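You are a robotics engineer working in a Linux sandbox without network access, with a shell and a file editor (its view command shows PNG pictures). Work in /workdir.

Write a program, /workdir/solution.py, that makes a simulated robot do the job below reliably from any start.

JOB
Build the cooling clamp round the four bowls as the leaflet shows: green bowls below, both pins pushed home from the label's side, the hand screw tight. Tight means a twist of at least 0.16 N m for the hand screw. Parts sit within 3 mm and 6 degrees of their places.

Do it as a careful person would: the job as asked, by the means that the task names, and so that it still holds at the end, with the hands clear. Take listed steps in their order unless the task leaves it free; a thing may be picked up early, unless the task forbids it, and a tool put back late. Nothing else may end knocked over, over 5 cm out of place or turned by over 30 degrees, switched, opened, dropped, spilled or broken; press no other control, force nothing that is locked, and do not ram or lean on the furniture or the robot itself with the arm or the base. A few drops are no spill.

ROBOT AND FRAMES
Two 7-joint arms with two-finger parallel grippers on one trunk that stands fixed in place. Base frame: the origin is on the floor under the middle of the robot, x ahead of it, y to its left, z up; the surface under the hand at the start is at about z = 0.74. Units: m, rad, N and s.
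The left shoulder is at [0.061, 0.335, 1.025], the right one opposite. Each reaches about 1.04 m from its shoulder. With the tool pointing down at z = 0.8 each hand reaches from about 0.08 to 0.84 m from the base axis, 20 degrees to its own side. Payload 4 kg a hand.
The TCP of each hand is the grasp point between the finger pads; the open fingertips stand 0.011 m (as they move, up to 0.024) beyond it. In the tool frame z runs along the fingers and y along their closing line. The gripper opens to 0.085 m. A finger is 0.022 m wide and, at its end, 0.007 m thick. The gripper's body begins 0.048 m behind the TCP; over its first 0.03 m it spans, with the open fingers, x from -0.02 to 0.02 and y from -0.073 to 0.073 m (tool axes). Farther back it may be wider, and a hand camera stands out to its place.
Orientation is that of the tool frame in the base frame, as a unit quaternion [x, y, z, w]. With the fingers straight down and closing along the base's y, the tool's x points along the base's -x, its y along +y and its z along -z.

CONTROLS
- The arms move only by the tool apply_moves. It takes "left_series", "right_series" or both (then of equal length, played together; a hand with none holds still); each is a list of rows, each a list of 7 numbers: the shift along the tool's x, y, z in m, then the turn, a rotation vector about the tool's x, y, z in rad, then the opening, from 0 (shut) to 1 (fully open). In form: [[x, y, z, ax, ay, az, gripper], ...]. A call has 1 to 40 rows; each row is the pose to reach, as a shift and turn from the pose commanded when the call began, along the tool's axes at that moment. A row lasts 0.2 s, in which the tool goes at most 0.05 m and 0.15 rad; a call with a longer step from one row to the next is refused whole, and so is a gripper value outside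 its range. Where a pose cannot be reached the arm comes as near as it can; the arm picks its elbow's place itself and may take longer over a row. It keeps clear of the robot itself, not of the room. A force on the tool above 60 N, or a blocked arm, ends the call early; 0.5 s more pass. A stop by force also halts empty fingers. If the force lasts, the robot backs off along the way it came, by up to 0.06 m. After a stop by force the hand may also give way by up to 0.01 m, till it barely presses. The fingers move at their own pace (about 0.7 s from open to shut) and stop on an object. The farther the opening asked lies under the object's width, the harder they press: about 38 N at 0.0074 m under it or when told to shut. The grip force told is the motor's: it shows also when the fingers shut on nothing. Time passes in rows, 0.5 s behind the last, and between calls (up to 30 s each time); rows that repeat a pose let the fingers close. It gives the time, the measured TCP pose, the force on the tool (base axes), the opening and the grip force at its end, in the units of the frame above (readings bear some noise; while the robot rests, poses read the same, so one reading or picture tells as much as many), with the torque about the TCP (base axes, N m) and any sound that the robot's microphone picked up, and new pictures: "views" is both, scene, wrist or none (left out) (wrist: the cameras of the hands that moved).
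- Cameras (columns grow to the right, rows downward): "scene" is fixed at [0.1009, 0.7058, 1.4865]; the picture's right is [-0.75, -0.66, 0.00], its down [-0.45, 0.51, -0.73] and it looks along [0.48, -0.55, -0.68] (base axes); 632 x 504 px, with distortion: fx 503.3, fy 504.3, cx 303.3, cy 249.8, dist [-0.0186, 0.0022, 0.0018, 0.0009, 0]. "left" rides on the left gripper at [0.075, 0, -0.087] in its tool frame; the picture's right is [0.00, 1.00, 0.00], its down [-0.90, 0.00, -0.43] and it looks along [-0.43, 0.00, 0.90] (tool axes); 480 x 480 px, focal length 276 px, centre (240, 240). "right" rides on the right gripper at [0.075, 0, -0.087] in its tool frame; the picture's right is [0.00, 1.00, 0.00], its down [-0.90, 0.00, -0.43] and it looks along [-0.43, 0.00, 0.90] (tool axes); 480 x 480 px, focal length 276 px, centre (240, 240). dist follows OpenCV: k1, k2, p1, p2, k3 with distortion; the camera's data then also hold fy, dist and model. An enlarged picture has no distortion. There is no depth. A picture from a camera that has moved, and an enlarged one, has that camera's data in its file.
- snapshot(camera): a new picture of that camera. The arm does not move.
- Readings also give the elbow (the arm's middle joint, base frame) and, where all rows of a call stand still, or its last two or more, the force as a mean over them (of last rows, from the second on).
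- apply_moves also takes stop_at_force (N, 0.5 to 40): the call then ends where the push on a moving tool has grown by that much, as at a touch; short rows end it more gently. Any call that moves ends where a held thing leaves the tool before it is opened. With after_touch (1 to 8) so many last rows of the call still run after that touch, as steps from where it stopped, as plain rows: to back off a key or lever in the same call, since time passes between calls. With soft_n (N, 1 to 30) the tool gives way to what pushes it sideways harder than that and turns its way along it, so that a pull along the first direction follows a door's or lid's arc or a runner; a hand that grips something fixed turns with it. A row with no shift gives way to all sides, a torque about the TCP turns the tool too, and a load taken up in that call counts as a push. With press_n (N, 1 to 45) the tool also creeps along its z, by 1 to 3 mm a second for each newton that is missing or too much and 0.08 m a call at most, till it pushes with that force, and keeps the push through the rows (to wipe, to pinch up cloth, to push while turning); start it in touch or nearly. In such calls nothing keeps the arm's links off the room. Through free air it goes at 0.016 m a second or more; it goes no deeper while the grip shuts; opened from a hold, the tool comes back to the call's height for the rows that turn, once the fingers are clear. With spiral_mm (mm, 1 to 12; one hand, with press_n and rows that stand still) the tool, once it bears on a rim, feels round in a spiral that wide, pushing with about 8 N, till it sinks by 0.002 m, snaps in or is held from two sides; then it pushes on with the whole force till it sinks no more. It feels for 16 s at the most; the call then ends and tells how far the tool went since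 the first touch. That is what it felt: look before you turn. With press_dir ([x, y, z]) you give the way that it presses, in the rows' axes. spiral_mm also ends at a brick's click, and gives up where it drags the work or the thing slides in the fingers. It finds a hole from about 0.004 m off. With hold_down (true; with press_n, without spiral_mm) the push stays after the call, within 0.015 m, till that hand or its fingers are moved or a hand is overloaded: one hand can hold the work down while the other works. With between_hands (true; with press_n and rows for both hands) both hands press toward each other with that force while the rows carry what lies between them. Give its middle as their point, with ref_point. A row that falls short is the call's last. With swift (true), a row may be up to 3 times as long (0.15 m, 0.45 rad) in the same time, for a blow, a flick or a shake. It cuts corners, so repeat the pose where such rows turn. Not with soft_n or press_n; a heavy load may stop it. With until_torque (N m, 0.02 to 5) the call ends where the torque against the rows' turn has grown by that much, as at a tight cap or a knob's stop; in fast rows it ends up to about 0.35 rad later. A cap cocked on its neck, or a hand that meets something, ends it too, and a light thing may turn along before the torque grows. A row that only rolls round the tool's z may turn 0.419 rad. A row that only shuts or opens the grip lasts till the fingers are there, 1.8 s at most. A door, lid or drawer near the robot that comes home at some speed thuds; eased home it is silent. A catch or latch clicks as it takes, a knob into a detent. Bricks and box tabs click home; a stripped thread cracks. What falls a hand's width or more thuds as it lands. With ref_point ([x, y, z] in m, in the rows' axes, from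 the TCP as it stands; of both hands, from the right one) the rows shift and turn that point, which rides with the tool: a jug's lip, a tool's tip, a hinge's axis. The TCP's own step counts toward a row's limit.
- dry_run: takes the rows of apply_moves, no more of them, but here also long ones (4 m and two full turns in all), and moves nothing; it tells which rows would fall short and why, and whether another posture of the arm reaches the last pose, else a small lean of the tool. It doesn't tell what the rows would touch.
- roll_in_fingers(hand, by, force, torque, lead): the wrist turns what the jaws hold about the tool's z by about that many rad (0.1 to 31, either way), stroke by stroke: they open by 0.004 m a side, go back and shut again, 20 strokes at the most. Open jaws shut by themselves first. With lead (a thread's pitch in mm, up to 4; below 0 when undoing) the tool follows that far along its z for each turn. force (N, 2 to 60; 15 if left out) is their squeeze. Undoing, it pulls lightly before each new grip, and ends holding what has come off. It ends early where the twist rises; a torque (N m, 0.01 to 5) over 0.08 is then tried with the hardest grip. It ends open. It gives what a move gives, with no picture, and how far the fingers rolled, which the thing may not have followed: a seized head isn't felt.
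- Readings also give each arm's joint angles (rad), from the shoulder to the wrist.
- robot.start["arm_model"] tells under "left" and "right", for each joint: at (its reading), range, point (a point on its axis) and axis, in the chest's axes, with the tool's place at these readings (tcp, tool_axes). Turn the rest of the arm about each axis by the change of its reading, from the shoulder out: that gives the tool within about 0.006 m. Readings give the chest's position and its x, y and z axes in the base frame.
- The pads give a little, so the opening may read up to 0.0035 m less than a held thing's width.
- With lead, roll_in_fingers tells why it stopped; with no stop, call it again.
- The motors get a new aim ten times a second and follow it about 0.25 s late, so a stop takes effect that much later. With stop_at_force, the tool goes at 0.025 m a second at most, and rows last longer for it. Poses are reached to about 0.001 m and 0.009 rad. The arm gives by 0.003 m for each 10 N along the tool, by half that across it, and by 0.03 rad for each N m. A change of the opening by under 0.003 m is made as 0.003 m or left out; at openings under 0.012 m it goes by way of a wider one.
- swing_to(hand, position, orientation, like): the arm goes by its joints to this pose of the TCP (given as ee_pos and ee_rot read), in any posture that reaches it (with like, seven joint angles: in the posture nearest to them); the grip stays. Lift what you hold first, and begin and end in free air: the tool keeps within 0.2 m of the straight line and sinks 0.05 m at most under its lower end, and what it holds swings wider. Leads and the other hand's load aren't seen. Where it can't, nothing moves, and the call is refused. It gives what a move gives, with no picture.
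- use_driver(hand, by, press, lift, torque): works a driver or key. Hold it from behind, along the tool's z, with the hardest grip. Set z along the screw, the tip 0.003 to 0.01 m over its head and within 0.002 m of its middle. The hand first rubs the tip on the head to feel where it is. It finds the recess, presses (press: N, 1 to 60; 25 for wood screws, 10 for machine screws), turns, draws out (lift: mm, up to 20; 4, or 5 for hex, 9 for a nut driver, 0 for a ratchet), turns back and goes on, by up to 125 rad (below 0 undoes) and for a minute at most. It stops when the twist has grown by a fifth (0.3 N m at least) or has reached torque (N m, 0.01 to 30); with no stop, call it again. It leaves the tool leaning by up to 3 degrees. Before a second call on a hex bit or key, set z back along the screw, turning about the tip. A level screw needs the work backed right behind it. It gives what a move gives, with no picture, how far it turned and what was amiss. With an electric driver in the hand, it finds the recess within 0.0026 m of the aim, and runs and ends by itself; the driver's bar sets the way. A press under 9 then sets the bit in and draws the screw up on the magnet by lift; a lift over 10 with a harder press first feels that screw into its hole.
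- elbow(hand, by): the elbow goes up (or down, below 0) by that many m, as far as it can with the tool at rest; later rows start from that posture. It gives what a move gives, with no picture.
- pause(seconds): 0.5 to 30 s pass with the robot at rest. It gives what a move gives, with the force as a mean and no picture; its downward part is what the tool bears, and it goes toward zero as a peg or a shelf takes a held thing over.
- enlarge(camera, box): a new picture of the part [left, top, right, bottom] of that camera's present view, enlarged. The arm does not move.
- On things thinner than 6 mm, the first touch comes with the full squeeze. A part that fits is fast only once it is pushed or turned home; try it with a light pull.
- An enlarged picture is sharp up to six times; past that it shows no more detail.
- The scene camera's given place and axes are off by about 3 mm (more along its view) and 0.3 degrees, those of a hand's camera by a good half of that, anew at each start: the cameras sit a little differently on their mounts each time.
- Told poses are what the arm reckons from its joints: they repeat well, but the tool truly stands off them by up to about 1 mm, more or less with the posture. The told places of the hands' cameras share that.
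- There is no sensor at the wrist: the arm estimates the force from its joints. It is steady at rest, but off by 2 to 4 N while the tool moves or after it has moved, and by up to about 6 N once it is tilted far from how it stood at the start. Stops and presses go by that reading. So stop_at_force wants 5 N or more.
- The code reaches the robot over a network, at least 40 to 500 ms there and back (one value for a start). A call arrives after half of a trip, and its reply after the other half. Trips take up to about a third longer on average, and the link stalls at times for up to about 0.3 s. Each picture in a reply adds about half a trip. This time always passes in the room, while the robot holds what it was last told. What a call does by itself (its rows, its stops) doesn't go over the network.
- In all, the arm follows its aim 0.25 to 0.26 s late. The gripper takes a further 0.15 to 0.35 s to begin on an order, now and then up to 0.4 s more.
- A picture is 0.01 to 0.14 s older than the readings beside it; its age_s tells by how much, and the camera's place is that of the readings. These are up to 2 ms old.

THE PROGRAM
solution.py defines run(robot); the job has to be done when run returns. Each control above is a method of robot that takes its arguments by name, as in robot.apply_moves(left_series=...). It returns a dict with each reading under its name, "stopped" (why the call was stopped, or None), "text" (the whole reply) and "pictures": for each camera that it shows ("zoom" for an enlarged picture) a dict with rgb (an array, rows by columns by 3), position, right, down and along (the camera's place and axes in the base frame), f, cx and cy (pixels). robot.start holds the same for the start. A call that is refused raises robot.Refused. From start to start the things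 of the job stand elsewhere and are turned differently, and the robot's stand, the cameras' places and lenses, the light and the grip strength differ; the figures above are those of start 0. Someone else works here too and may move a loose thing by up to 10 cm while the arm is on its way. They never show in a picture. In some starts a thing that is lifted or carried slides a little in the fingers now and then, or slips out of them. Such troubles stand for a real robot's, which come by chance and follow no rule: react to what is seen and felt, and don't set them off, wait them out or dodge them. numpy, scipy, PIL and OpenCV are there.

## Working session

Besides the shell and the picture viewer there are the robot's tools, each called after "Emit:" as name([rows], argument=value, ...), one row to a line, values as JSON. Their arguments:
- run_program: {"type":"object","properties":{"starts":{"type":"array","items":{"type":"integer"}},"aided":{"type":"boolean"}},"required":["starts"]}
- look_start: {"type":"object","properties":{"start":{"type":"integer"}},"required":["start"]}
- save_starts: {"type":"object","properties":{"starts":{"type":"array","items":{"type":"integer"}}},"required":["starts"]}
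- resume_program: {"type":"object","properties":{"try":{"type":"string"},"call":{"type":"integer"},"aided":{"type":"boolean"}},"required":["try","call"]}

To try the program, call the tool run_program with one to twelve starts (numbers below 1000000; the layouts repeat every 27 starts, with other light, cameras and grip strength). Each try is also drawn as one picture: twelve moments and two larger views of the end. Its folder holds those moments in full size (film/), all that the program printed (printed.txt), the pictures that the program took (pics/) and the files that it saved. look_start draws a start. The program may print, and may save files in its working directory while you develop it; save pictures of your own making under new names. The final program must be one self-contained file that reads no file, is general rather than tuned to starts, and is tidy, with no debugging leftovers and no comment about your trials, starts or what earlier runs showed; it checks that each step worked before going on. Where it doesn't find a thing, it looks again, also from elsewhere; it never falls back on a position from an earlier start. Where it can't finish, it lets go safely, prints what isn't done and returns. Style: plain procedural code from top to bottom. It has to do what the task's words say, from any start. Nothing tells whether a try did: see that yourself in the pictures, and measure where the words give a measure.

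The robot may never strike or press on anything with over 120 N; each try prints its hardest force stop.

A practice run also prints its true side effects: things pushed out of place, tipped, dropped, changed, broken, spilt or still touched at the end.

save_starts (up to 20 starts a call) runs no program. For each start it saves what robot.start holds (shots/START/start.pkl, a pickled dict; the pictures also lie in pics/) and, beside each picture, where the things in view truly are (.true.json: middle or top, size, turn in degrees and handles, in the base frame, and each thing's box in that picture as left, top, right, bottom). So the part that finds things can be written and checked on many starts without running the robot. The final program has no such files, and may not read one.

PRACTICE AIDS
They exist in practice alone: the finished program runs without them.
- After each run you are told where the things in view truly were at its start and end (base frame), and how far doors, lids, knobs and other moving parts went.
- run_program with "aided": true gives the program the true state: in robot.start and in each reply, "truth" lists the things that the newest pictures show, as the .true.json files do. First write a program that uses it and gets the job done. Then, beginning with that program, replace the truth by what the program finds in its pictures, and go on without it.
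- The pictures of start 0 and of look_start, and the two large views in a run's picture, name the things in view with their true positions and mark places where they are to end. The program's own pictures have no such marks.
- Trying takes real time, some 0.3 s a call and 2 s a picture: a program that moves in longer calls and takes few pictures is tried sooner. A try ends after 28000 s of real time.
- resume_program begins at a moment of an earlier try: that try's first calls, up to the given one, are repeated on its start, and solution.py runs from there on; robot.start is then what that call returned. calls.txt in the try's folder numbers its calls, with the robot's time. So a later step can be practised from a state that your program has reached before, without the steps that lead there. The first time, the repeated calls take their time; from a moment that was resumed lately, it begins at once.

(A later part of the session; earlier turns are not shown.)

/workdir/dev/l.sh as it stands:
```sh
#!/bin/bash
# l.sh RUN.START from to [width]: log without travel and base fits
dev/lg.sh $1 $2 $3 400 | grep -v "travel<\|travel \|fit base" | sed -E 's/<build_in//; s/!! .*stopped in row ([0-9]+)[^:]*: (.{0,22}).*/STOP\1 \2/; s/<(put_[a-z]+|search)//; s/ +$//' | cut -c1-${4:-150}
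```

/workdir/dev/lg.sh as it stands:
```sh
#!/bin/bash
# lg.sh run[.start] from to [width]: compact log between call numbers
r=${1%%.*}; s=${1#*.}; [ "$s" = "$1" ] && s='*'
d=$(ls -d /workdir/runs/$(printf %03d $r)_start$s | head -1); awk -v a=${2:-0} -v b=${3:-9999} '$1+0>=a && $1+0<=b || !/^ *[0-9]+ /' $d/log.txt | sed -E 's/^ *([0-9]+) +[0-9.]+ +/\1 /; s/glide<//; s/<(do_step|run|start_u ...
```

```bash
cd /workdir; for s in 19 20 21 22 23 24 25 26 41 44 35 31; do echo -n "$s: "; tail -1 runs/024_start$s/log.txt; done; grep -n "INJECT\|PRINT" runs/024_start23/log.txt | cut -c1-140 | head -5; dev/l.sh 24.23 55 100 190 | head -70
```

```text
19: 596 1065.6 END real 1592 cpu 128 views 201
20: 634 1164.2 END real 1874 cpu 55 views 184
21: 568 1080.0 END real 1755 cpu 48 views 163
22: 552 1096.5 END real 1837 cpu 51 views 163
23: 572 1122.8 END real 1666 cpu 167 views 190
24: 627  994.7 END real 1547 cpu 129 views 244
25: 566 1195.6 END real 1940 cpu 49 views 162
26: 522 1138.2 END real 1892 cpu 43 views 155
41: 546 1080.2 END real 1889 cpu 48 views 164
44: 534 1247.7 END real 2065 cpu 49 views 162
35: 500 1041.7 END real 1677 cpu 44 views 149
31: 494 1021.4 END real 1679 cpu 44 views 152
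43: 46   78.1 INJECT drop .95
47: 49   83.8 PRINT Trying again: the rod has slipped out of the fingers.
174:164  354.4 PRINT Trying again: the part and the base do not hold still.
216:212  438.4 PRINT Trying again: the part and the base do not hold still.
258:260  522.1 PRINT Trying again: the part and the base do not hold still.
57 fit rod measure<survey v [29] sup 1.00 moved [-1.4 -0.6 0.1] 3.5deg tilt 0.9 err [-74.2 0.1 23.9] truth [628 -19 764] y130 t78
57 fit rod measure<survey v [29] sup 1.00 moved [0.1 -0.6 0.4] 2.0deg tilt 1.9 err [-74.4 0.8 24.2] truth [628 -19 764] y130 t78
61 fit rod measure<take_stock v [31] sup 0.45 moved [1.5 -1.8 3.4] 1.2deg tilt 91.3 err [-4.2 109.9 -5.8] truth [628 -19 764] y130 t78
61 fit rod measure<take_stock v [31] sup 0.45 moved [0 -0.1 0.9] 1.3deg tilt 92.6 err [-4.2 109.8 -5.8] truth [628 -19 764] y130 t78
62 fit rod measure<take_stock v [32] sup 0.98 moved [1.3 -0.1 1.6] 5.2deg tilt 97.8 err [1.3 -0.3 -16.6] truth [628 -19 764] y130 t78
62 fit rod measure<take_stock v [32] sup 0.98 moved [-0.3 -0.3 -4.1] 3.8deg tilt 94 err [1.4 -0.5 -18.2] truth [628 -19 764] y130 t78
65 fit rod measure<survey v [33] sup 0.87 moved [0.2 1.7 13.6] 5.5deg tilt 99.5 err [1 1 -8.1] truth [628 -19 764] y130 t78
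65 fit rod measure<survey v [33] sup 0.89 moved [0.3 -0.3 1.8] 1.8deg tilt 101.3 err [1.2 0.9 -7.6] truth [628 -19 764] y130 t78
68 fit rod measure<survey v [33, 34] sup 0.62 moved [-1.2 0.5 0.3] tilt 90 err [-0 1.4 -7.3] truth [628 -19 764] y130 t78
68 fit rod measure<survey v [33, 34] sup 0.65 moved [-0.1 -0 0.2] 0.1deg tilt 90.1 err [-0 1.4 -7.1] truth [628 -19 764] y130 t78
68 fit rod measure<survey v [33, 34] sup 0.83 moved [-0.3 -0.2 8.6] 2.4deg tilt 103.7 err [0.7 1.1 -0.5] truth [628 -19 764] y130 t78
68 fit rod measure<survey v [33, 34] sup 0.88 moved [-0.1 0.1 0.3] 0.5deg tilt 103.3 err [0.6 1.1 0.1] truth [628 -19 764] y130 t78
68 fit rod measure<survey v [33, 34] sup 0.86 moved [0.3 -0.4 16] 13.5deg tilt 103.5 err [0.6 1.1 -0.3] truth [628 -19 764] y130 t78
68 fit rod measure<survey v [33, 34] sup 0.86 moved [0.1 -0 -0.1] 0.2deg tilt 103.7 err [0.7 1.1 -0.5] truth [628 -19 764] y130 t78
68 fit rod measure<survey v [33, 34] sup 0.85 moved [-0.4 -0.1 8.1] 1.7deg tilt 103.7 err [0.7 1.1 -0.5] truth [628 -19 764] y130 t78
68 fit rod measure<survey v [33, 34] sup 0.88 moved [-0.1 0.1 0.3] 0.5deg tilt 103.3 err [0.6 1.1 0.1] truth [628 -19 764] y130 t78
68 fit rod measure<survey v [33, 34] sup 0.64 moved [-1.1 0.8 3.8] 9.4deg tilt 87.3 err [0.5 0.8 -9.8] truth [628 -19 764] y130 t78
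68 fit rod measure<survey v [33, 34] sup 0.65 moved [0.1 0.1 0.4] 0.4deg tilt 87.7 err [0.5 0.8 -9.6] truth [628 -19 764] y130 t78
74 fit rod measure<fetch v [36] sup 0.94 moved [-0.2 -0.4 -1.3] 0.6deg tilt 103.1 err [0.2 0.3 -1.1] truth [628 -19 764] y130 t78
74 fit rod measure<fetch v [35, 36] sup 0.85 moved [-0.2 0 -0.4] 0.4deg tilt 102.8 err [0.2 0.4 -1.3] truth [628 -19 764] y130 t78
75 R fetch 5 [621.2 -14.9 824.6] yaw -206 F [1.7 -0.2 0] gap 25.6/0
76 R settle<fetch 2 [621.9 -15.5 817.1] yaw -205 F [1.5 -0.4 -0.2] gap 25.6/0
77 R settle<fetch 2 [621.8 -15.6 815.9] yaw -206 F [1.2 -0.1 -0.4] gap 25.6/0
78 R fetch 9 [625.8 -16.2 787.1] yaw -206 F [1.4 -0.4 2.4] gap 25.6/0
79 R set_gap<fetch 4 [625.5 -15.9 787.7] yaw -206 F [1.9 0.9 2.7] gap 10.1/30
80 R lift 7 [625.6 -16.4 825] yaw -206 F [2.4 -0.5 -1.4] gap 10.1/30
84 R lower<set_down 18 [624.8 -306.7 783.3] yaw 4 F [2.6 0.6 1.7] gap 10.1/30
85 R set_gap<let_go<set_down 4 [624.5 -306.8 782.9] yaw 4 F [1.7 -0.1 0.3] gap 24.8/0
86 R let_go<set_down 6 [630.2 -305.7 833] yaw 4 F [1.8 -0.6 -1.1] gap 24.8/0
89 fit rod measure<take_stock v [38] sup 0.29 moved [-0.3 1.5 1.4] 2.3deg tilt 3 err [-92.6 44.6 41.3] truth [622 -301 757] y-86 t90
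89 fit rod measure<take_stock v [38] sup 0.33 moved [0.1 -1.8 -0.4] 1.3deg tilt 3.9 err [-92.6 43.7 40.9] truth [622 -301 757] y-86 t90
90 fit rod measure<take_stock v [39] sup 0.64 moved [0.3 1 1.7] 3.5deg tilt 87.9 err [2.3 -3.2 -8.4] truth [622 -301 757] y-86 t90
90 fit rod measure<take_stock v [39] sup 0.61 moved [0.1 -0 0.4] 1.6deg tilt 89.4 err [2.4 -3.3 -9.1] truth [622 -301 757] y-86 t90
91 fit rod measure<take_stock v [40] sup 0.58 moved [-1.5 1.6 -7.3] 1.8deg tilt 92.9 err [-127.4 131.9 -7.3] truth [622 -301 757] y-86 t90
91 fit rod measure<take_stock v [40] sup 0.55 moved [-1.1 1.6 -8.2] 4.7deg tilt 88.3 err [-128.6 133 -12.5] truth [622 -301 757] y-86 t90
94 fit rod measure<take_stock v [42] sup 0.57 moved [-0.8 3.6 2.8] 4.2deg tilt 16.2 err [-105.9 62.1 36.8] truth [622 -301 757] y-86 t90
94 fit rod measure<take_stock v [42] sup 0.53 moved [1.3 0.2 2.6] 1.0deg tilt 15.6 err [-104.9 62.9 39.5] truth [622 -301 757] y-86 t90
95 fit rod measure<take_stock v [43] sup 1.00 moved [0.2 6 6.8] 4.8deg tilt 84.4 err [2.1 -3.3 -8.8] truth [622 -301 757] y-86 t90
95 fit rod measure<take_stock v [43] sup 1.00 moved [0 0.3 0.5] 1.4deg tilt 85.6 err [2 -3.4 -9.1] truth [622 -301 757] y-86 t90
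98 fit rod measure<survey v [44] sup 0.96 moved [-0.7 2.1 5.2] tilt 85.6 err [1.3 -1.3 -3.9] truth [622 -301 757] y-86 t90
98 fit rod measure<survey v [44] sup 0.96 moved [0 -0.1 -0.1] 0.6deg tilt 85.1 err [1.3 -1.1 -3.6] truth [622 -301 757] y-86 t90
```

```bash
cd /workdir; dev/lg.sh 24.23 104 164 220 | grep -v "fit base" | awk '/fit rod fit_load/{n++; if(n%61<4||n%61>58)print; next}{print}' | cut -c1-200 | head -60
```

```text
104 R travel<fetch 2 [526.6 -352.2 855.3] yaw -176 F [1.2 -1.1 -0.3] gap 25.9/0 J[-0.3 0.5 -0.2 2.2 -0.2 -0.1 0.4] 
106 R untangle<travel 6 [525.6 -351.2 1023.1] yaw -176 F [1.1 -0.7 -1.2] gap 25.9/0 J[-0.2 0.1 -0.1 2 -0.1 0.5 0.3] 
107 R untangle<travel<fetch 0 [480.3 -352.1 1052.1] yaw -60 F [2.1 -0.1 -0.3] gap 25.9/0 J[-0.3 0.3 -0.3 1.5 0.1 1.4 2.1] 
108 R travel<fetch 25 [533.8 -309.6 843.5] yaw -169 F [1.4 -0.2 0] gap 25.9/0 J[-0 0.5 -0.1 2.2 -0.2 -0 0.4] 
109 R travel<fetch 4 [537.1 -305.9 829.5] yaw -176 F [1.2 0.5 0.8] gap 25.9/0 J[-0 0.5 -0.1 2.2 -0.3 -0.2 0.3] 
110 fit rod measure<fetch<build_in v [47] sup 0.96 moved [-0.5 -0.3 -0.1] 0.1deg tilt 90 err [1 0.1 -0.6] truth [622 -301 757] y-86 t90
110 fit rod measure<fetch<build_in v [46, 47] sup 0.96 moved [-0 -0 -0.2] tilt 89.9 err [1 0 -0.8] truth [622 -301 757] y-86 t90
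111 R fetch<build_in 4 [573.8 -304.3 811.8] yaw -176 F [1.6 -1.1 -0.2] gap 25.9/0  
112 R settle<fetch 2 [576.4 -304.6 804.5] yaw -176 F [2 -0.1 -0.3] gap 25.9/0  
113 R settle<fetch 2 [577.3 -304.1 804.7] yaw -176 F [1.6 -0.2 -0.8] gap 25.9/0  
114 R fetch<build_in 9 [592.9 -302.3 778.2] yaw -176 F [1.7 0.1 3.1] gap 25.9/0  
115 R set_gap<fetch<build_in 4 [592.7 -302.6 778.5] yaw -176 F [1.3 -0.3 2.3] gap 10.1/29  
116 R lift<build_in 7 [593 -302.8 817.7] yaw -176 F [1.2 0 -1.2] gap 10.1/30  
117 L travel<park 10 [520.6 613.4 1031.9] yaw 45 F [-0.1 -0.4 0.7] gap 85.3/0 J[-0.7 0.6 -0.4 1.1 0.2 1.5 2.8] 
119 R travel<hover 25 [583.7 -40 907.2] yaw -74 F [1 -0.2 -1.1] gap 10.1/30 J[1.4 1 0.9 1.5 0.3 0.7 0.8] 
120 R travel<hover 11 [579.9 45.5 879.5] yaw -40 F [1.3 -1.3 -0.6] gap 10.1/29 J[1.4 1.2 0.7 1.1 0.4 1.1 1.3] 
122 R measure_load<hover 4 [580 45.6 899.3] yaw -40 F [0.8 -0.9 -1.2] gap 10.1/29  
124 L travel<go_to_see 25 [582.3 290.7 1036.3] yaw 155 F [0 0.1 -1.2] gap 85.3/0 J[-0.2 0.6 -0.1 1.1 -0.4 1.6 0.6] 
125 L travel<go_to_see 12 [608.8 151 1038] yaw 203 F [0.7 0.6 -0.2] gap 85.3/0 J[-0 0.7 -0 1 -0.6 1.5 -0.3] 
128 fit rod fit_load<measure_load<hover v [50, 51] sup 0.95 moved [-0.6 0.3 1] 0.4deg tilt 0.4 err [-0.6 -0.3 -0.3] truth [597 32 870] y53 t180
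128 fit rod fit_load<measure_load<hover v [51] sup 0.94 moved [0.2 -0.1 -0.1] tilt 0.5 err [-0.4 -0.4 -0.3] truth [597 32 870] y53 t180
129 L travel<park 25 [546.3 442.1 1034.4] yaw 93 F [-0.5 -0.3 0] gap 85.3/0 J[-0.5 0.6 -0.2 1.2 -0.1 1.5 1.8] 
130 L travel<park 12 [520.5 568.1 1032.1] yaw 45 F [-0.9 0 -0.2] gap 85.3/0 J[-0.7 0.6 -0.4 1.2 0.2 1.4 2.7] 
132 R travel<hover 7 [577.6 39.7 879.4] yaw -30 F [0.5 -0.6 -0.8] gap 10.1/30 J[1.4 1.1 0.8 1.4 0.5 0.8 1.3] 
134 R measure_load<hover 4 [577.5 39.3 899.2] yaw -30 F [1.5 -0.1 -1.4] gap 10.1/30  
136 L travel<go_to_see 25 [582.1 275.6 1036.5] yaw 155 F [0.8 0.9 -0.2] gap 85.3/0 J[-0.2 0.6 -0.1 1.1 -0.4 1.5 0.6] 
137 L travel<go_to_see 12 [607.6 148.5 1038.2] yaw 203 F [-0.2 -0.5 -0.2] gap 85.3/0 J[-0 0.7 -0 1.1 -0.6 1.5 -0.3] 
140 fit rod fit_load<measure_load<hover v [54, 55] sup 0.95 moved [-0.3 0.5 0.3] 0.1deg tilt 0.4 err [-0.4 0.9 0.6] truth [596 28 869] y64 t179
141 L travel<park 25 [546.5 441 1035] yaw 93 F [-0.4 -1 -0.7] gap 85.3/0 J[-0.5 0.6 -0.2 1.2 -0.1 1.5 1.8] 
142 L travel<park 12 [519.8 567.8 1032] yaw 45 F [-0.1 0.1 -0.4] gap 85.3/0 J[-0.7 0.5 -0.4 1.2 0.2 1.4 2.7] 
144 R travel<hover 4 [577.6 40 879.2] yaw -30 F [2.1 -0.8 -1.5] gap 10.1/30 J[1.4 1.1 0.8 1.4 0.5 0.9 1.2] 
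146 R measure_load<hover 4 [577.6 40.2 899.7] yaw -30 F [1.6 -0.7 -1.3] gap 10.1/30  
148 L travel<go_to_see 25 [581.1 275.9 1036.9] yaw 155 F [0.5 0.5 0] gap 85.3/0 J[-0.2 0.6 -0.1 1.1 -0.4 1.5 0.6] 
149 L travel<go_to_see 12 [609.1 149.8 1038.3] yaw 203 F [-0.2 0.8 -0.6] gap 85.3/0 J[-0 0.7 -0 1 -0.6 1.6 -0.3] 
153 L travel<park 25 [546 441.1 1034] yaw 93 F [-0.8 0.2 0.1] gap 85.3/0 J[-0.5 0.6 -0.2 1.2 -0.1 1.5 1.8] 
154 L travel<park 12 [520.2 567.2 1032.2] yaw 45 F [0.2 -0.8 -0.4] gap 85.3/0 J[-0.7 0.5 -0.4 1.2 0.2 1.4 2.7] 
156 R travel<hover 4 [577.5 39.3 878.4] yaw -29 F [1 -0.1 -1.4] gap 10.1/30 J[1.4 1.1 0.8 1.4 0.5 0.8 1.2] 
158 R measure_load<hover 4 [577 39.6 898.7] yaw -29 F [1.4 -0.3 -1.5] gap 10.1/30  
160 L travel<go_to_see 25 [581.1 275.6 1036.1] yaw 156 F [0.1 -0.4 -0.9] gap 85.3/0 J[-0.2 0.6 -0.1 1.1 -0.4 1.5 0.6] 
161 L travel<go_to_see 12 [607.5 149.1 1038.7] yaw 203 F [-0.6 0 -1] gap 85.3/0 J[-0 0.7 -0 1.1 -0.6 1.5 -0.3] 
164 PRINT Trying again: the part and the base do not hold still.
```

```bash
cd /workdir; grep -n "INJECT\|PRINT\|=====" runs/024_start24/log.txt | cut -c1-140 | tail -22; dev/l.sh 24.24 385 540 170 | grep -v "fit_load" | awk '/measure<take_stock/{n++; if(n<14)print; next}{print}' | head -120
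```

```text
137:139  200.4 ===== bowl 1
166:170  249.2 ===== result bowl 1 True
167:170  249.2 ===== bowl 2
198:204  305.4 ===== result bowl 2 True
199:204  305.4 ===== bowl 3
286:236  358.6 ===== result bowl 3 True
287:236  358.6 ===== bowl 4
318:268  414.3 ===== result bowl 4 True
319:268  414.3 ===== former
335:285  441.8 PRINT Trying again: the fingers did not get hold of the former.
356:307  471.3 INJECT drop .9
360:310  479.2 PRINT Trying again: the former has slipped out of the fingers.
460:351  538.5 ===== result former True
461:351  538.5 ===== yoke
604:381  586.0 ===== result yoke True
605:381  586.0 ===== pin 1
619:397  612.6 INJECT drop .95
623:400  618.3 PRINT Trying again: the pin has slipped out of the fingers.
808:495  766.7 ===== result pin 1 True
809:495  766.7 ===== pin 2
979:627  994.7 ===== result pin 2 False
980:627  994.7 PRINT Not done: pin 2, hand screw, tightening the hand screw.
385 fit pin measure v [125] sup 0.89 moved [0.5 0.8 1.5] 0.4deg tilt 90.3 err [-1 1.9 0.4] truth [519 -155 767] y-90 t0
390 fit pin measure<fetch v [127] sup 0.94 moved [1.9 -1.1 -2.8] 0.3deg tilt 90.5 err [0.9 0.8 -2.3] truth [519 -155 767] y-90 t0
390 fit pin measure<fetch v [126, 127] sup 0.96 moved [-1.2 -0.3 1.7] 0.8deg tilt 89.7 err [-0.3 0.4 -0.9] truth [519 -155 767] y-90 t0
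391 R fetch 4 [465 -153.6 816.8] yaw 0 F [-0.2 2.5 -0.7] gap 27.3/0
392 R settle<fetch 2 [468.4 -155.2 810] yaw -0 F [-1 2.5 -1.2] gap 27.3/0
393 R settle<fetch 2 [467.9 -154.6 810.4] yaw 0 F [-0.7 1.8 -1.4] gap 27.3/0
394 R fetch 10 [481.9 -154.6 780.8] yaw 0 F [-2.9 1.3 -0.1] gap 27.3/0
395 R set_gap<fetch 4 [481.9 -154.6 781] yaw 0 F [-3 1.1 0] gap 12.8/22
396 R lift 7 [481.9 -154.4 821.5] yaw 0 F [-1.5 2.1 -0.6] gap 12.8/21
397 INJECT drop .95
400 PRINT Trying again: the pin has slipped out of the fingers.
403 fit pin measure<take_stock v [129] sup 0.62 moved [-0.8 0.6 -0.8] 2.9deg tilt 85.4 err [-1.8 -3.9 -23.6] truth [451 -72 757] y-93 t20
403 fit pin measure<take_stock v [129] sup 0.59 moved [-0 0.1 0.2] tilt 85.4 err [-1.8 -3.9 -23.4] truth [451 -72 757] y-93 t20
404 fit pin measure<take_stock v [130] sup 0.63 moved [-0.7 1 1.3] 2.8deg tilt 85.7 err [-1.7 -3.8 -23] truth [451 -72 757] y-93 t20
404 fit pin measure<take_stock v [130] sup 0.63 moved [-0.1 -0.1 -0.4] 0.2deg tilt 85.6 err [-1.8 -3.9 -23.4] truth [451 -72 757] y-93 t20
405 fit pin measure<take_stock v [131] sup 0.71 moved [4.3 -11.2 -17.3] 1.9deg tilt 91.7 err [-3.3 11.7 16.1] truth [519 -220 767] y-90 t0
405 fit pin measure<take_stock v [131] sup 0.89 moved [2.7 -10.7 -16.2] 0.9deg tilt 90.8 err [-0.6 0.9 -0.3] truth [519 -220 767] y-90 t0
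406 fit pin measure<take_stock v [132] sup 0.42 moved [-0.6 0.6 0.1] 2.0deg tilt 87.2 err [139.3 86 62.7] truth [451 -72 757] y-93 t20
406 fit pin measure<take_stock v [132] sup 0.43 moved [0.2 -0.2 -3.5] 4.4deg tilt 90.1 err [140.3 85.5 60] truth [451 -72 757] y-93 t20
407 fit pin measure<take_stock v [133] sup 0.35 moved [1.4 -1 -4.2] 8.8deg tilt 74.4 err [46.5 134.1 57.4] truth [451 -72 757] y-93 t20
407 fit pin measure<take_stock v [133] sup 0.37 moved [1.5 2.4 -1.8] 2.5deg tilt 72.5 err [48.2 136.2 55.1] truth [451 -72 757] y-93 t20
410 fit pin measure<survey v [134] sup 0.30 moved [-0.3 -2 -0.3] 4.5deg tilt 87 err [93.5 0.5 103.5] truth [451 -72 757] y-93 t20
410 fit pin measure<survey v [134] sup 0.30 moved [-0 -0.1 -0.4] 0.4deg tilt 86.6 err [93.5 0.3 103] truth [451 -72 757] y-93 t20
410 fit pin measure<survey v [134] sup 0.14 moved [-2.3 -2.6 -0] 0.5deg tilt 89.6 err [83.5 -1.1 104.5] truth [451 -72 757] y-93 t20
410 fit pin measure<survey v [134] sup 0.18 moved [0.1 0.4 2.5] 1.3deg tilt 90.1 err [83.6 -1 107.1] truth [451 -72 757] y-93 t20
410 fit pin measure<survey v [134] sup 0.24 moved [-2.9 -3.6 -4.3] 0.4deg tilt 89.7 err [75 -2.1 100.3] truth [451 -72 757] y-93 t20
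410 fit pin measure<survey v [134] sup 0.25 moved [0 -0.5 -2.1] tilt 89.7 err [75 -2.6 98.2] truth [451 -72 757] y-93 t20
410 fit pin measure<survey v [134] sup 0.29 moved [-1.3 0.9 0.2] 2.6deg tilt 87.4 err [68.5 2.2 104.2] truth [451 -72 757] y-93 t20
410 fit pin measure<survey v [134] sup 0.35 moved [-0.7 -0.5 -1.8] 3.2deg tilt 84.3 err [67.7 1.5 101.5] truth [451 -72 757] y-93 t20
410 fit pin measure<survey v [134] sup 0.35 moved [5.8 0.2 -2.7] 2.1deg tilt 87.9 err [67.6 1.5 101.3] truth [451 -72 757] y-93 t20
410 fit pin measure<survey v [134] sup 0.28 moved [0.1 0.2 0.7] 2.9deg tilt 85.2 err [67.7 1.5 101.3] truth [451 -72 757] y-93 t20
413 fit pin measure<take_stock v [136] sup 0.68 moved [-0.3 -0.3 0.5] 2.4deg tilt 78.9 err [4 12.2 27.3] truth [519 -220 767] y-90 t0
413 fit pin measure<take_stock v [136] sup 0.65 moved [-1.2 -2 -6.8] 3.6deg tilt 81.8 err [2.9 9.6 21.3] truth [519 -220 767] y-90 t0
414 fit pin measure<take_stock v [137] sup 0.59 moved [2.7 -0.1 6.6] 2.0deg tilt 93.1 err [132 62.8 63.3] truth [451 -72 757] y-93 t20
436 fit pin measure<survey v [152] sup 0.35 moved [5.1 1.1 5.5] 4.9deg tilt 81.2 err [-2.8 -10.5 -26] truth [451 -72 757] y-93 t20
436 fit pin measure<survey v [152] sup 0.79 moved [3.3 -0.4 1.6] 2.7deg tilt 82.5 err [0.4 -11.6 -24] truth [451 -72 757] y-93 t20
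439 fit pin measure<survey v [152, 153] sup 0.53 moved [1.5 -0.4 0.1] 1.9deg tilt 85.6 err [-0 -5.3 -11.6] truth [451 -72 757] y-93 t20
439 fit pin measure<survey v [152, 153] sup 0.53 moved [-0 0 0.1] tilt 85.6 err [-0 -5.3 -11.6] truth [451 -72 757] y-93 t20
439 fit pin measure<survey v [152, 153] sup 0.45 moved [-0.1 0.6 1] 5.4deg tilt 87.2 err [0.6 -10.4 -21.7] truth [451 -72 757] y-93 t20
439 fit pin measure<survey v [152, 153] sup 0.44 moved [0.1 -0.4 -0.9] 0.9deg tilt 88 err [0.8 -10.7 -22.4] truth [451 -72 757] y-93 t20
439 fit pin measure<survey v [152, 153] sup 0.43 moved [-0 0.6 1.5] 3.0deg tilt 87.1 err [0.6 -10.3 -21.7] truth [451 -72 757] y-93 t20
439 fit pin measure<survey v [152, 153] sup 0.46 moved [0.1 -0.5 -1] 1.0deg tilt 88 err [0.8 -10.7 -22.5] truth [451 -72 757] y-93 t20
439 fit pin measure<survey v [152, 153] sup 0.44 moved [-0 0.2 2.4] 9.7deg tilt 88.4 err [0.7 -10.7 -22.1] truth [451 -72 757] y-93 t20
439 fit pin measure<survey v [152, 153] sup 0.42 moved [-0.6 2.9 5.7] 2.3deg tilt 90.4 err [0.2 -7.5 -15.9] truth [451 -72 757] y-93 t20
439 fit pin measure<survey v [152, 153] sup 0.34 moved [-0.1 0.2 -2] 1.6deg tilt 75.1 err [0.1 -11.5 -26.8] truth [451 -72 757] y-93 t20
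439 fit pin measure<survey v [152, 153] sup 0.33 moved [-0 -0.1 -0.5] 1.4deg tilt 73.8 err [-0 -11.7 -27.7] truth [451 -72 757] y-93 t20
441 fit pin measure v [154] sup 0.79 moved [0.5 0.8 0] 0.5deg tilt 91 err [-0.9 1.5 0.8] truth [519 -220 767] y-90 t0
446 fit pin measure<fetch v [156] sup 0.94 moved [0.4 -1.1 -1.7] 0.5deg tilt 90.6 err [-0.5 0.5 -1.1] truth [519 -220 767] y-90 t0
446 fit pin measure<fetch v [155, 156] sup 0.93 moved [-0.8 -0.1 1.7] 0.8deg tilt 89.9 err [-1.3 0.5 0.4] truth [519 -220 767] y-90 t0
447 R fetch 4 [481 -219.1 825.9] yaw -0 F [-1.3 0.6 0.3] gap 26.9/0
448 R settle<fetch 2 [481.8 -220.1 817.2] yaw 0 F [-3.4 2 -0.7] gap 26.9/0
449 R settle<fetch 2 [482 -220.2 818.2] yaw 0 F [-3.1 1.8 -0.5] gap 26.9/0
450 R fetch 10 [485.5 -219.3 786.2] yaw 0 F [-2.6 2.8 -0.1] gap 26.9/0
451 R set_gap<fetch 4 [485.5 -219.4 786.3] yaw 0 F [-2.6 2.8 -0.1] gap 12.8/22
452 R lift 7 [485.6 -219 825.9] yaw 0 F [-1.2 2.8 -0.4] gap 12.8/21
456 R measure_load<hover 2 [449.8 -71 884.3] yaw 0 F [-1.9 2.1 -0.2] gap 12.8/22
464 L settle<back_up_yoke 3 [593.6 -70.9 864.6] yaw 180 F [2.5 -1.6 0.9] gap 12.8/0
465 L settle<back_up_yoke 2 [594.8 -70.1 864.7] yaw 180 F [2.2 -1.6 0.7] gap 12.8/0
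466 L settle<back_up_yoke 3 [572 -70.3 864.8] yaw 180 F [1.7 -0.4 0.2] gap 12.8/0
467 L settle<back_up_yoke 2 [572.3 -70.2 863.7] yaw 180 F [1.3 -0.6 0.3] gap 12.8/0
468 R settle<start_pin 2 [459.8 -72 882.8] yaw 0 F [-3.6 3.6 -0.3] gap 12.8/22
469 R settle<start_pin 2 [458.7 -71.4 881.7] yaw 0 F [-2.7 4.1 -1] gap 12.8/22
472 R settle<start_pin 2 [463.3 -72.6 882.7] yaw 0 F [-2.1 3.7 -1.6] gap 12.8/22
473 R settle<start_pin 2 [463.4 -71.2 882.9] yaw -0 F [-1.4 4.4 -1] gap 12.8/22
474 L squeeze<start_pin 10 [571.9 -69 864.3] yaw 180 F [12.5 -2.6 -2.4] gap 12.4/0
474 R (both) [481.4 -70.8 879.9] F [-15 2.4 -1.3] gap 12.8
475 L squeeze<start_pin 4 [572.2 -70.6 863.5] yaw 180 F [1.4 -0.1 0.3] gap 12.8/0
475 R (both) [481.6 -71.2 881.1] F [-5.1 3 -3.2] gap 12.8
478 L squeeze<drive_pin 11 [571.8 -68.8 864.6] yaw 180 F [12.5 -2.8 -3.4] gap 12.8/0
478 R (both) [500.3 -71.1 881.4] F [-13.5 2.1 -1.3] gap 12.8
479 L squeeze<drive_pin 4 [572 -70.1 863.6] yaw 180 F [1.3 -0.6 -0.3] gap 12.8/0
479 R (both) [500.1 -71.5 882.7] F [1 3.6 -4] gap 12.8
480 R set_gap<let_go 4 [499.1 -71.4 883.1] yaw -0 F [-1.8 3.5 -0.7] gap 26.9/0
481 R let_go 5 [499.4 -71 913.3] yaw -0 F [-0.9 1.1 -1.3] gap 26.9/0
482 R press_home 7 [447.2 -71.7 906] yaw 0 F [-2.1 2.7 -0.8] gap 0/17
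483 R settle<press_home 4 [447.7 -72.2 880.4] yaw 0 F [-1.6 2 -0.5] gap 0/18
484 R settle<press_home 2 [447.7 -72.3 881.5] yaw 0 F [-1.6 1.9 -0.4] gap 0/17
485 R press_home 13 [480.8 -72.3 881.4] yaw -0 F [-4 1.1 -0.3] gap 0/12  STOP11 the force on the tool
486 L squeeze<drive_pin<press_home 14 [576.3 -65.1 866.7] yaw 181 F [29.8 -5.4 -5.4] gap 12.4/0
486 R (both) [499.2 -70.2 879.4] F [-34.9 1.2 3.6] gap 0
487 L squeeze<drive_pin<press_home 9 [576.8 -68.1 864.2] yaw 180 F [5.2 1.8 0.7] gap 12.4/0
487 R (both) [494.1 -72 880.6] F [-3 2.7 -2] gap 0
488 R press_home 7 [484.1 -72.4 920.9] yaw 0 F [-2.7 1.7 -0.4] gap 0/18
489 L leave_yoke 8 [597.1 -70.3 912.4] yaw 180 F [1.1 0.9 -0.1] gap 12.8/0
495 fit pin measure<inspect v [166] sup 0.96 moved [-0.5 0.3 0.8] 1.1deg tilt 91 err [-1 0 1.5] truth [549 -69 862] y-88 t4
495 ===== result pin 1 True
495 ===== pin 2
517 fit pin measure<survey v [180] sup 0.52 moved [2.1 5.7 -7.5] 3.5deg tilt 95.1 err [-2.2 -1 -28.2] truth [451 -72 757] y-93 t20
517 fit pin measure<survey v [180] sup 0.60 moved [0.8 0.2 9.6] 4.4deg tilt 91.3 err [-1.3 -0.2 -19.7] truth [451 -72 757] y-93 t20
520 fit pin measure<survey v [180, 181] sup 0.48 moved [2 -0.8 0.3] 3.1deg tilt 85.6 err [0.5 -2.1 -11.4] truth [451 -72 757] y-93 t20
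520 fit pin measure<survey v [180, 181] sup 0.51 moved [-0 0.1 0.3] 0.1deg tilt 85.6 err [0.4 -2 -11.2] truth [451 -72 757] y-93 t20
520 fit pin measure<survey v [180, 181] sup 0.49 moved [1.2 -0.4 11.5] 0.2deg tilt 91.5 err [-0.2 -0.6 -8.1] truth [451 -72 757] y-93 t20
520 fit pin measure<survey v [180, 181] sup 0.53 moved [0.1 -0.3 0.5] 4.0deg tilt 94.8 err [-0.1 -1.5 -6.7] truth [451 -72 757] y-93 t20
520 fit pin measure<survey v [180, 181] sup 0.51 moved [1.1 -0.3 10.9] 5.6deg tilt 91.2 err [-0.2 -0.6 -8] truth [451 -72 757] y-93 t20
520 fit pin measure<survey v [180, 181] sup 0.60 moved [0.1 -0.3 0.2] 3.8deg tilt 94.3 err [-0.2 -1.5 -6.9] truth [451 -72 757] y-93 t20
520 fit pin measure<survey v [180, 181] sup 0.37 moved [0.9 -0.4 -0.2] 8.2deg tilt 105.4 err [-1 -1.3 -16.9] truth [451 -72 757] y-93 t20
520 fit pin measure<survey v [180, 181] sup 0.32 moved [-0.7 -0 1.7] 8.8deg tilt 114.2 err [-2.5 -1.3 -12.9] truth [451 -72 757] y-93 t20
520 fit pin measure<survey v [180, 181] sup 0.46 moved [1.7 -0.3 7.6] 4.2deg tilt 77.8 err [0.4 -0.5 -13.4] truth [451 -72 757] y-93 t20
520 fit pin measure<survey v [180, 181] sup 0.52 moved [-0.2 -0.4 1.6] 8.9deg tilt 86.4 err [0.4 -1.5 -9.5] truth [451 -72 757] y-93 t20
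```

```bash
cd /workdir; python3 dev/views.py 24.24:129 24.24:130 24.24:152 24.24:153 24.24:180 24.24:181 k=0.9 cols=3
```

```text
(no output)
```

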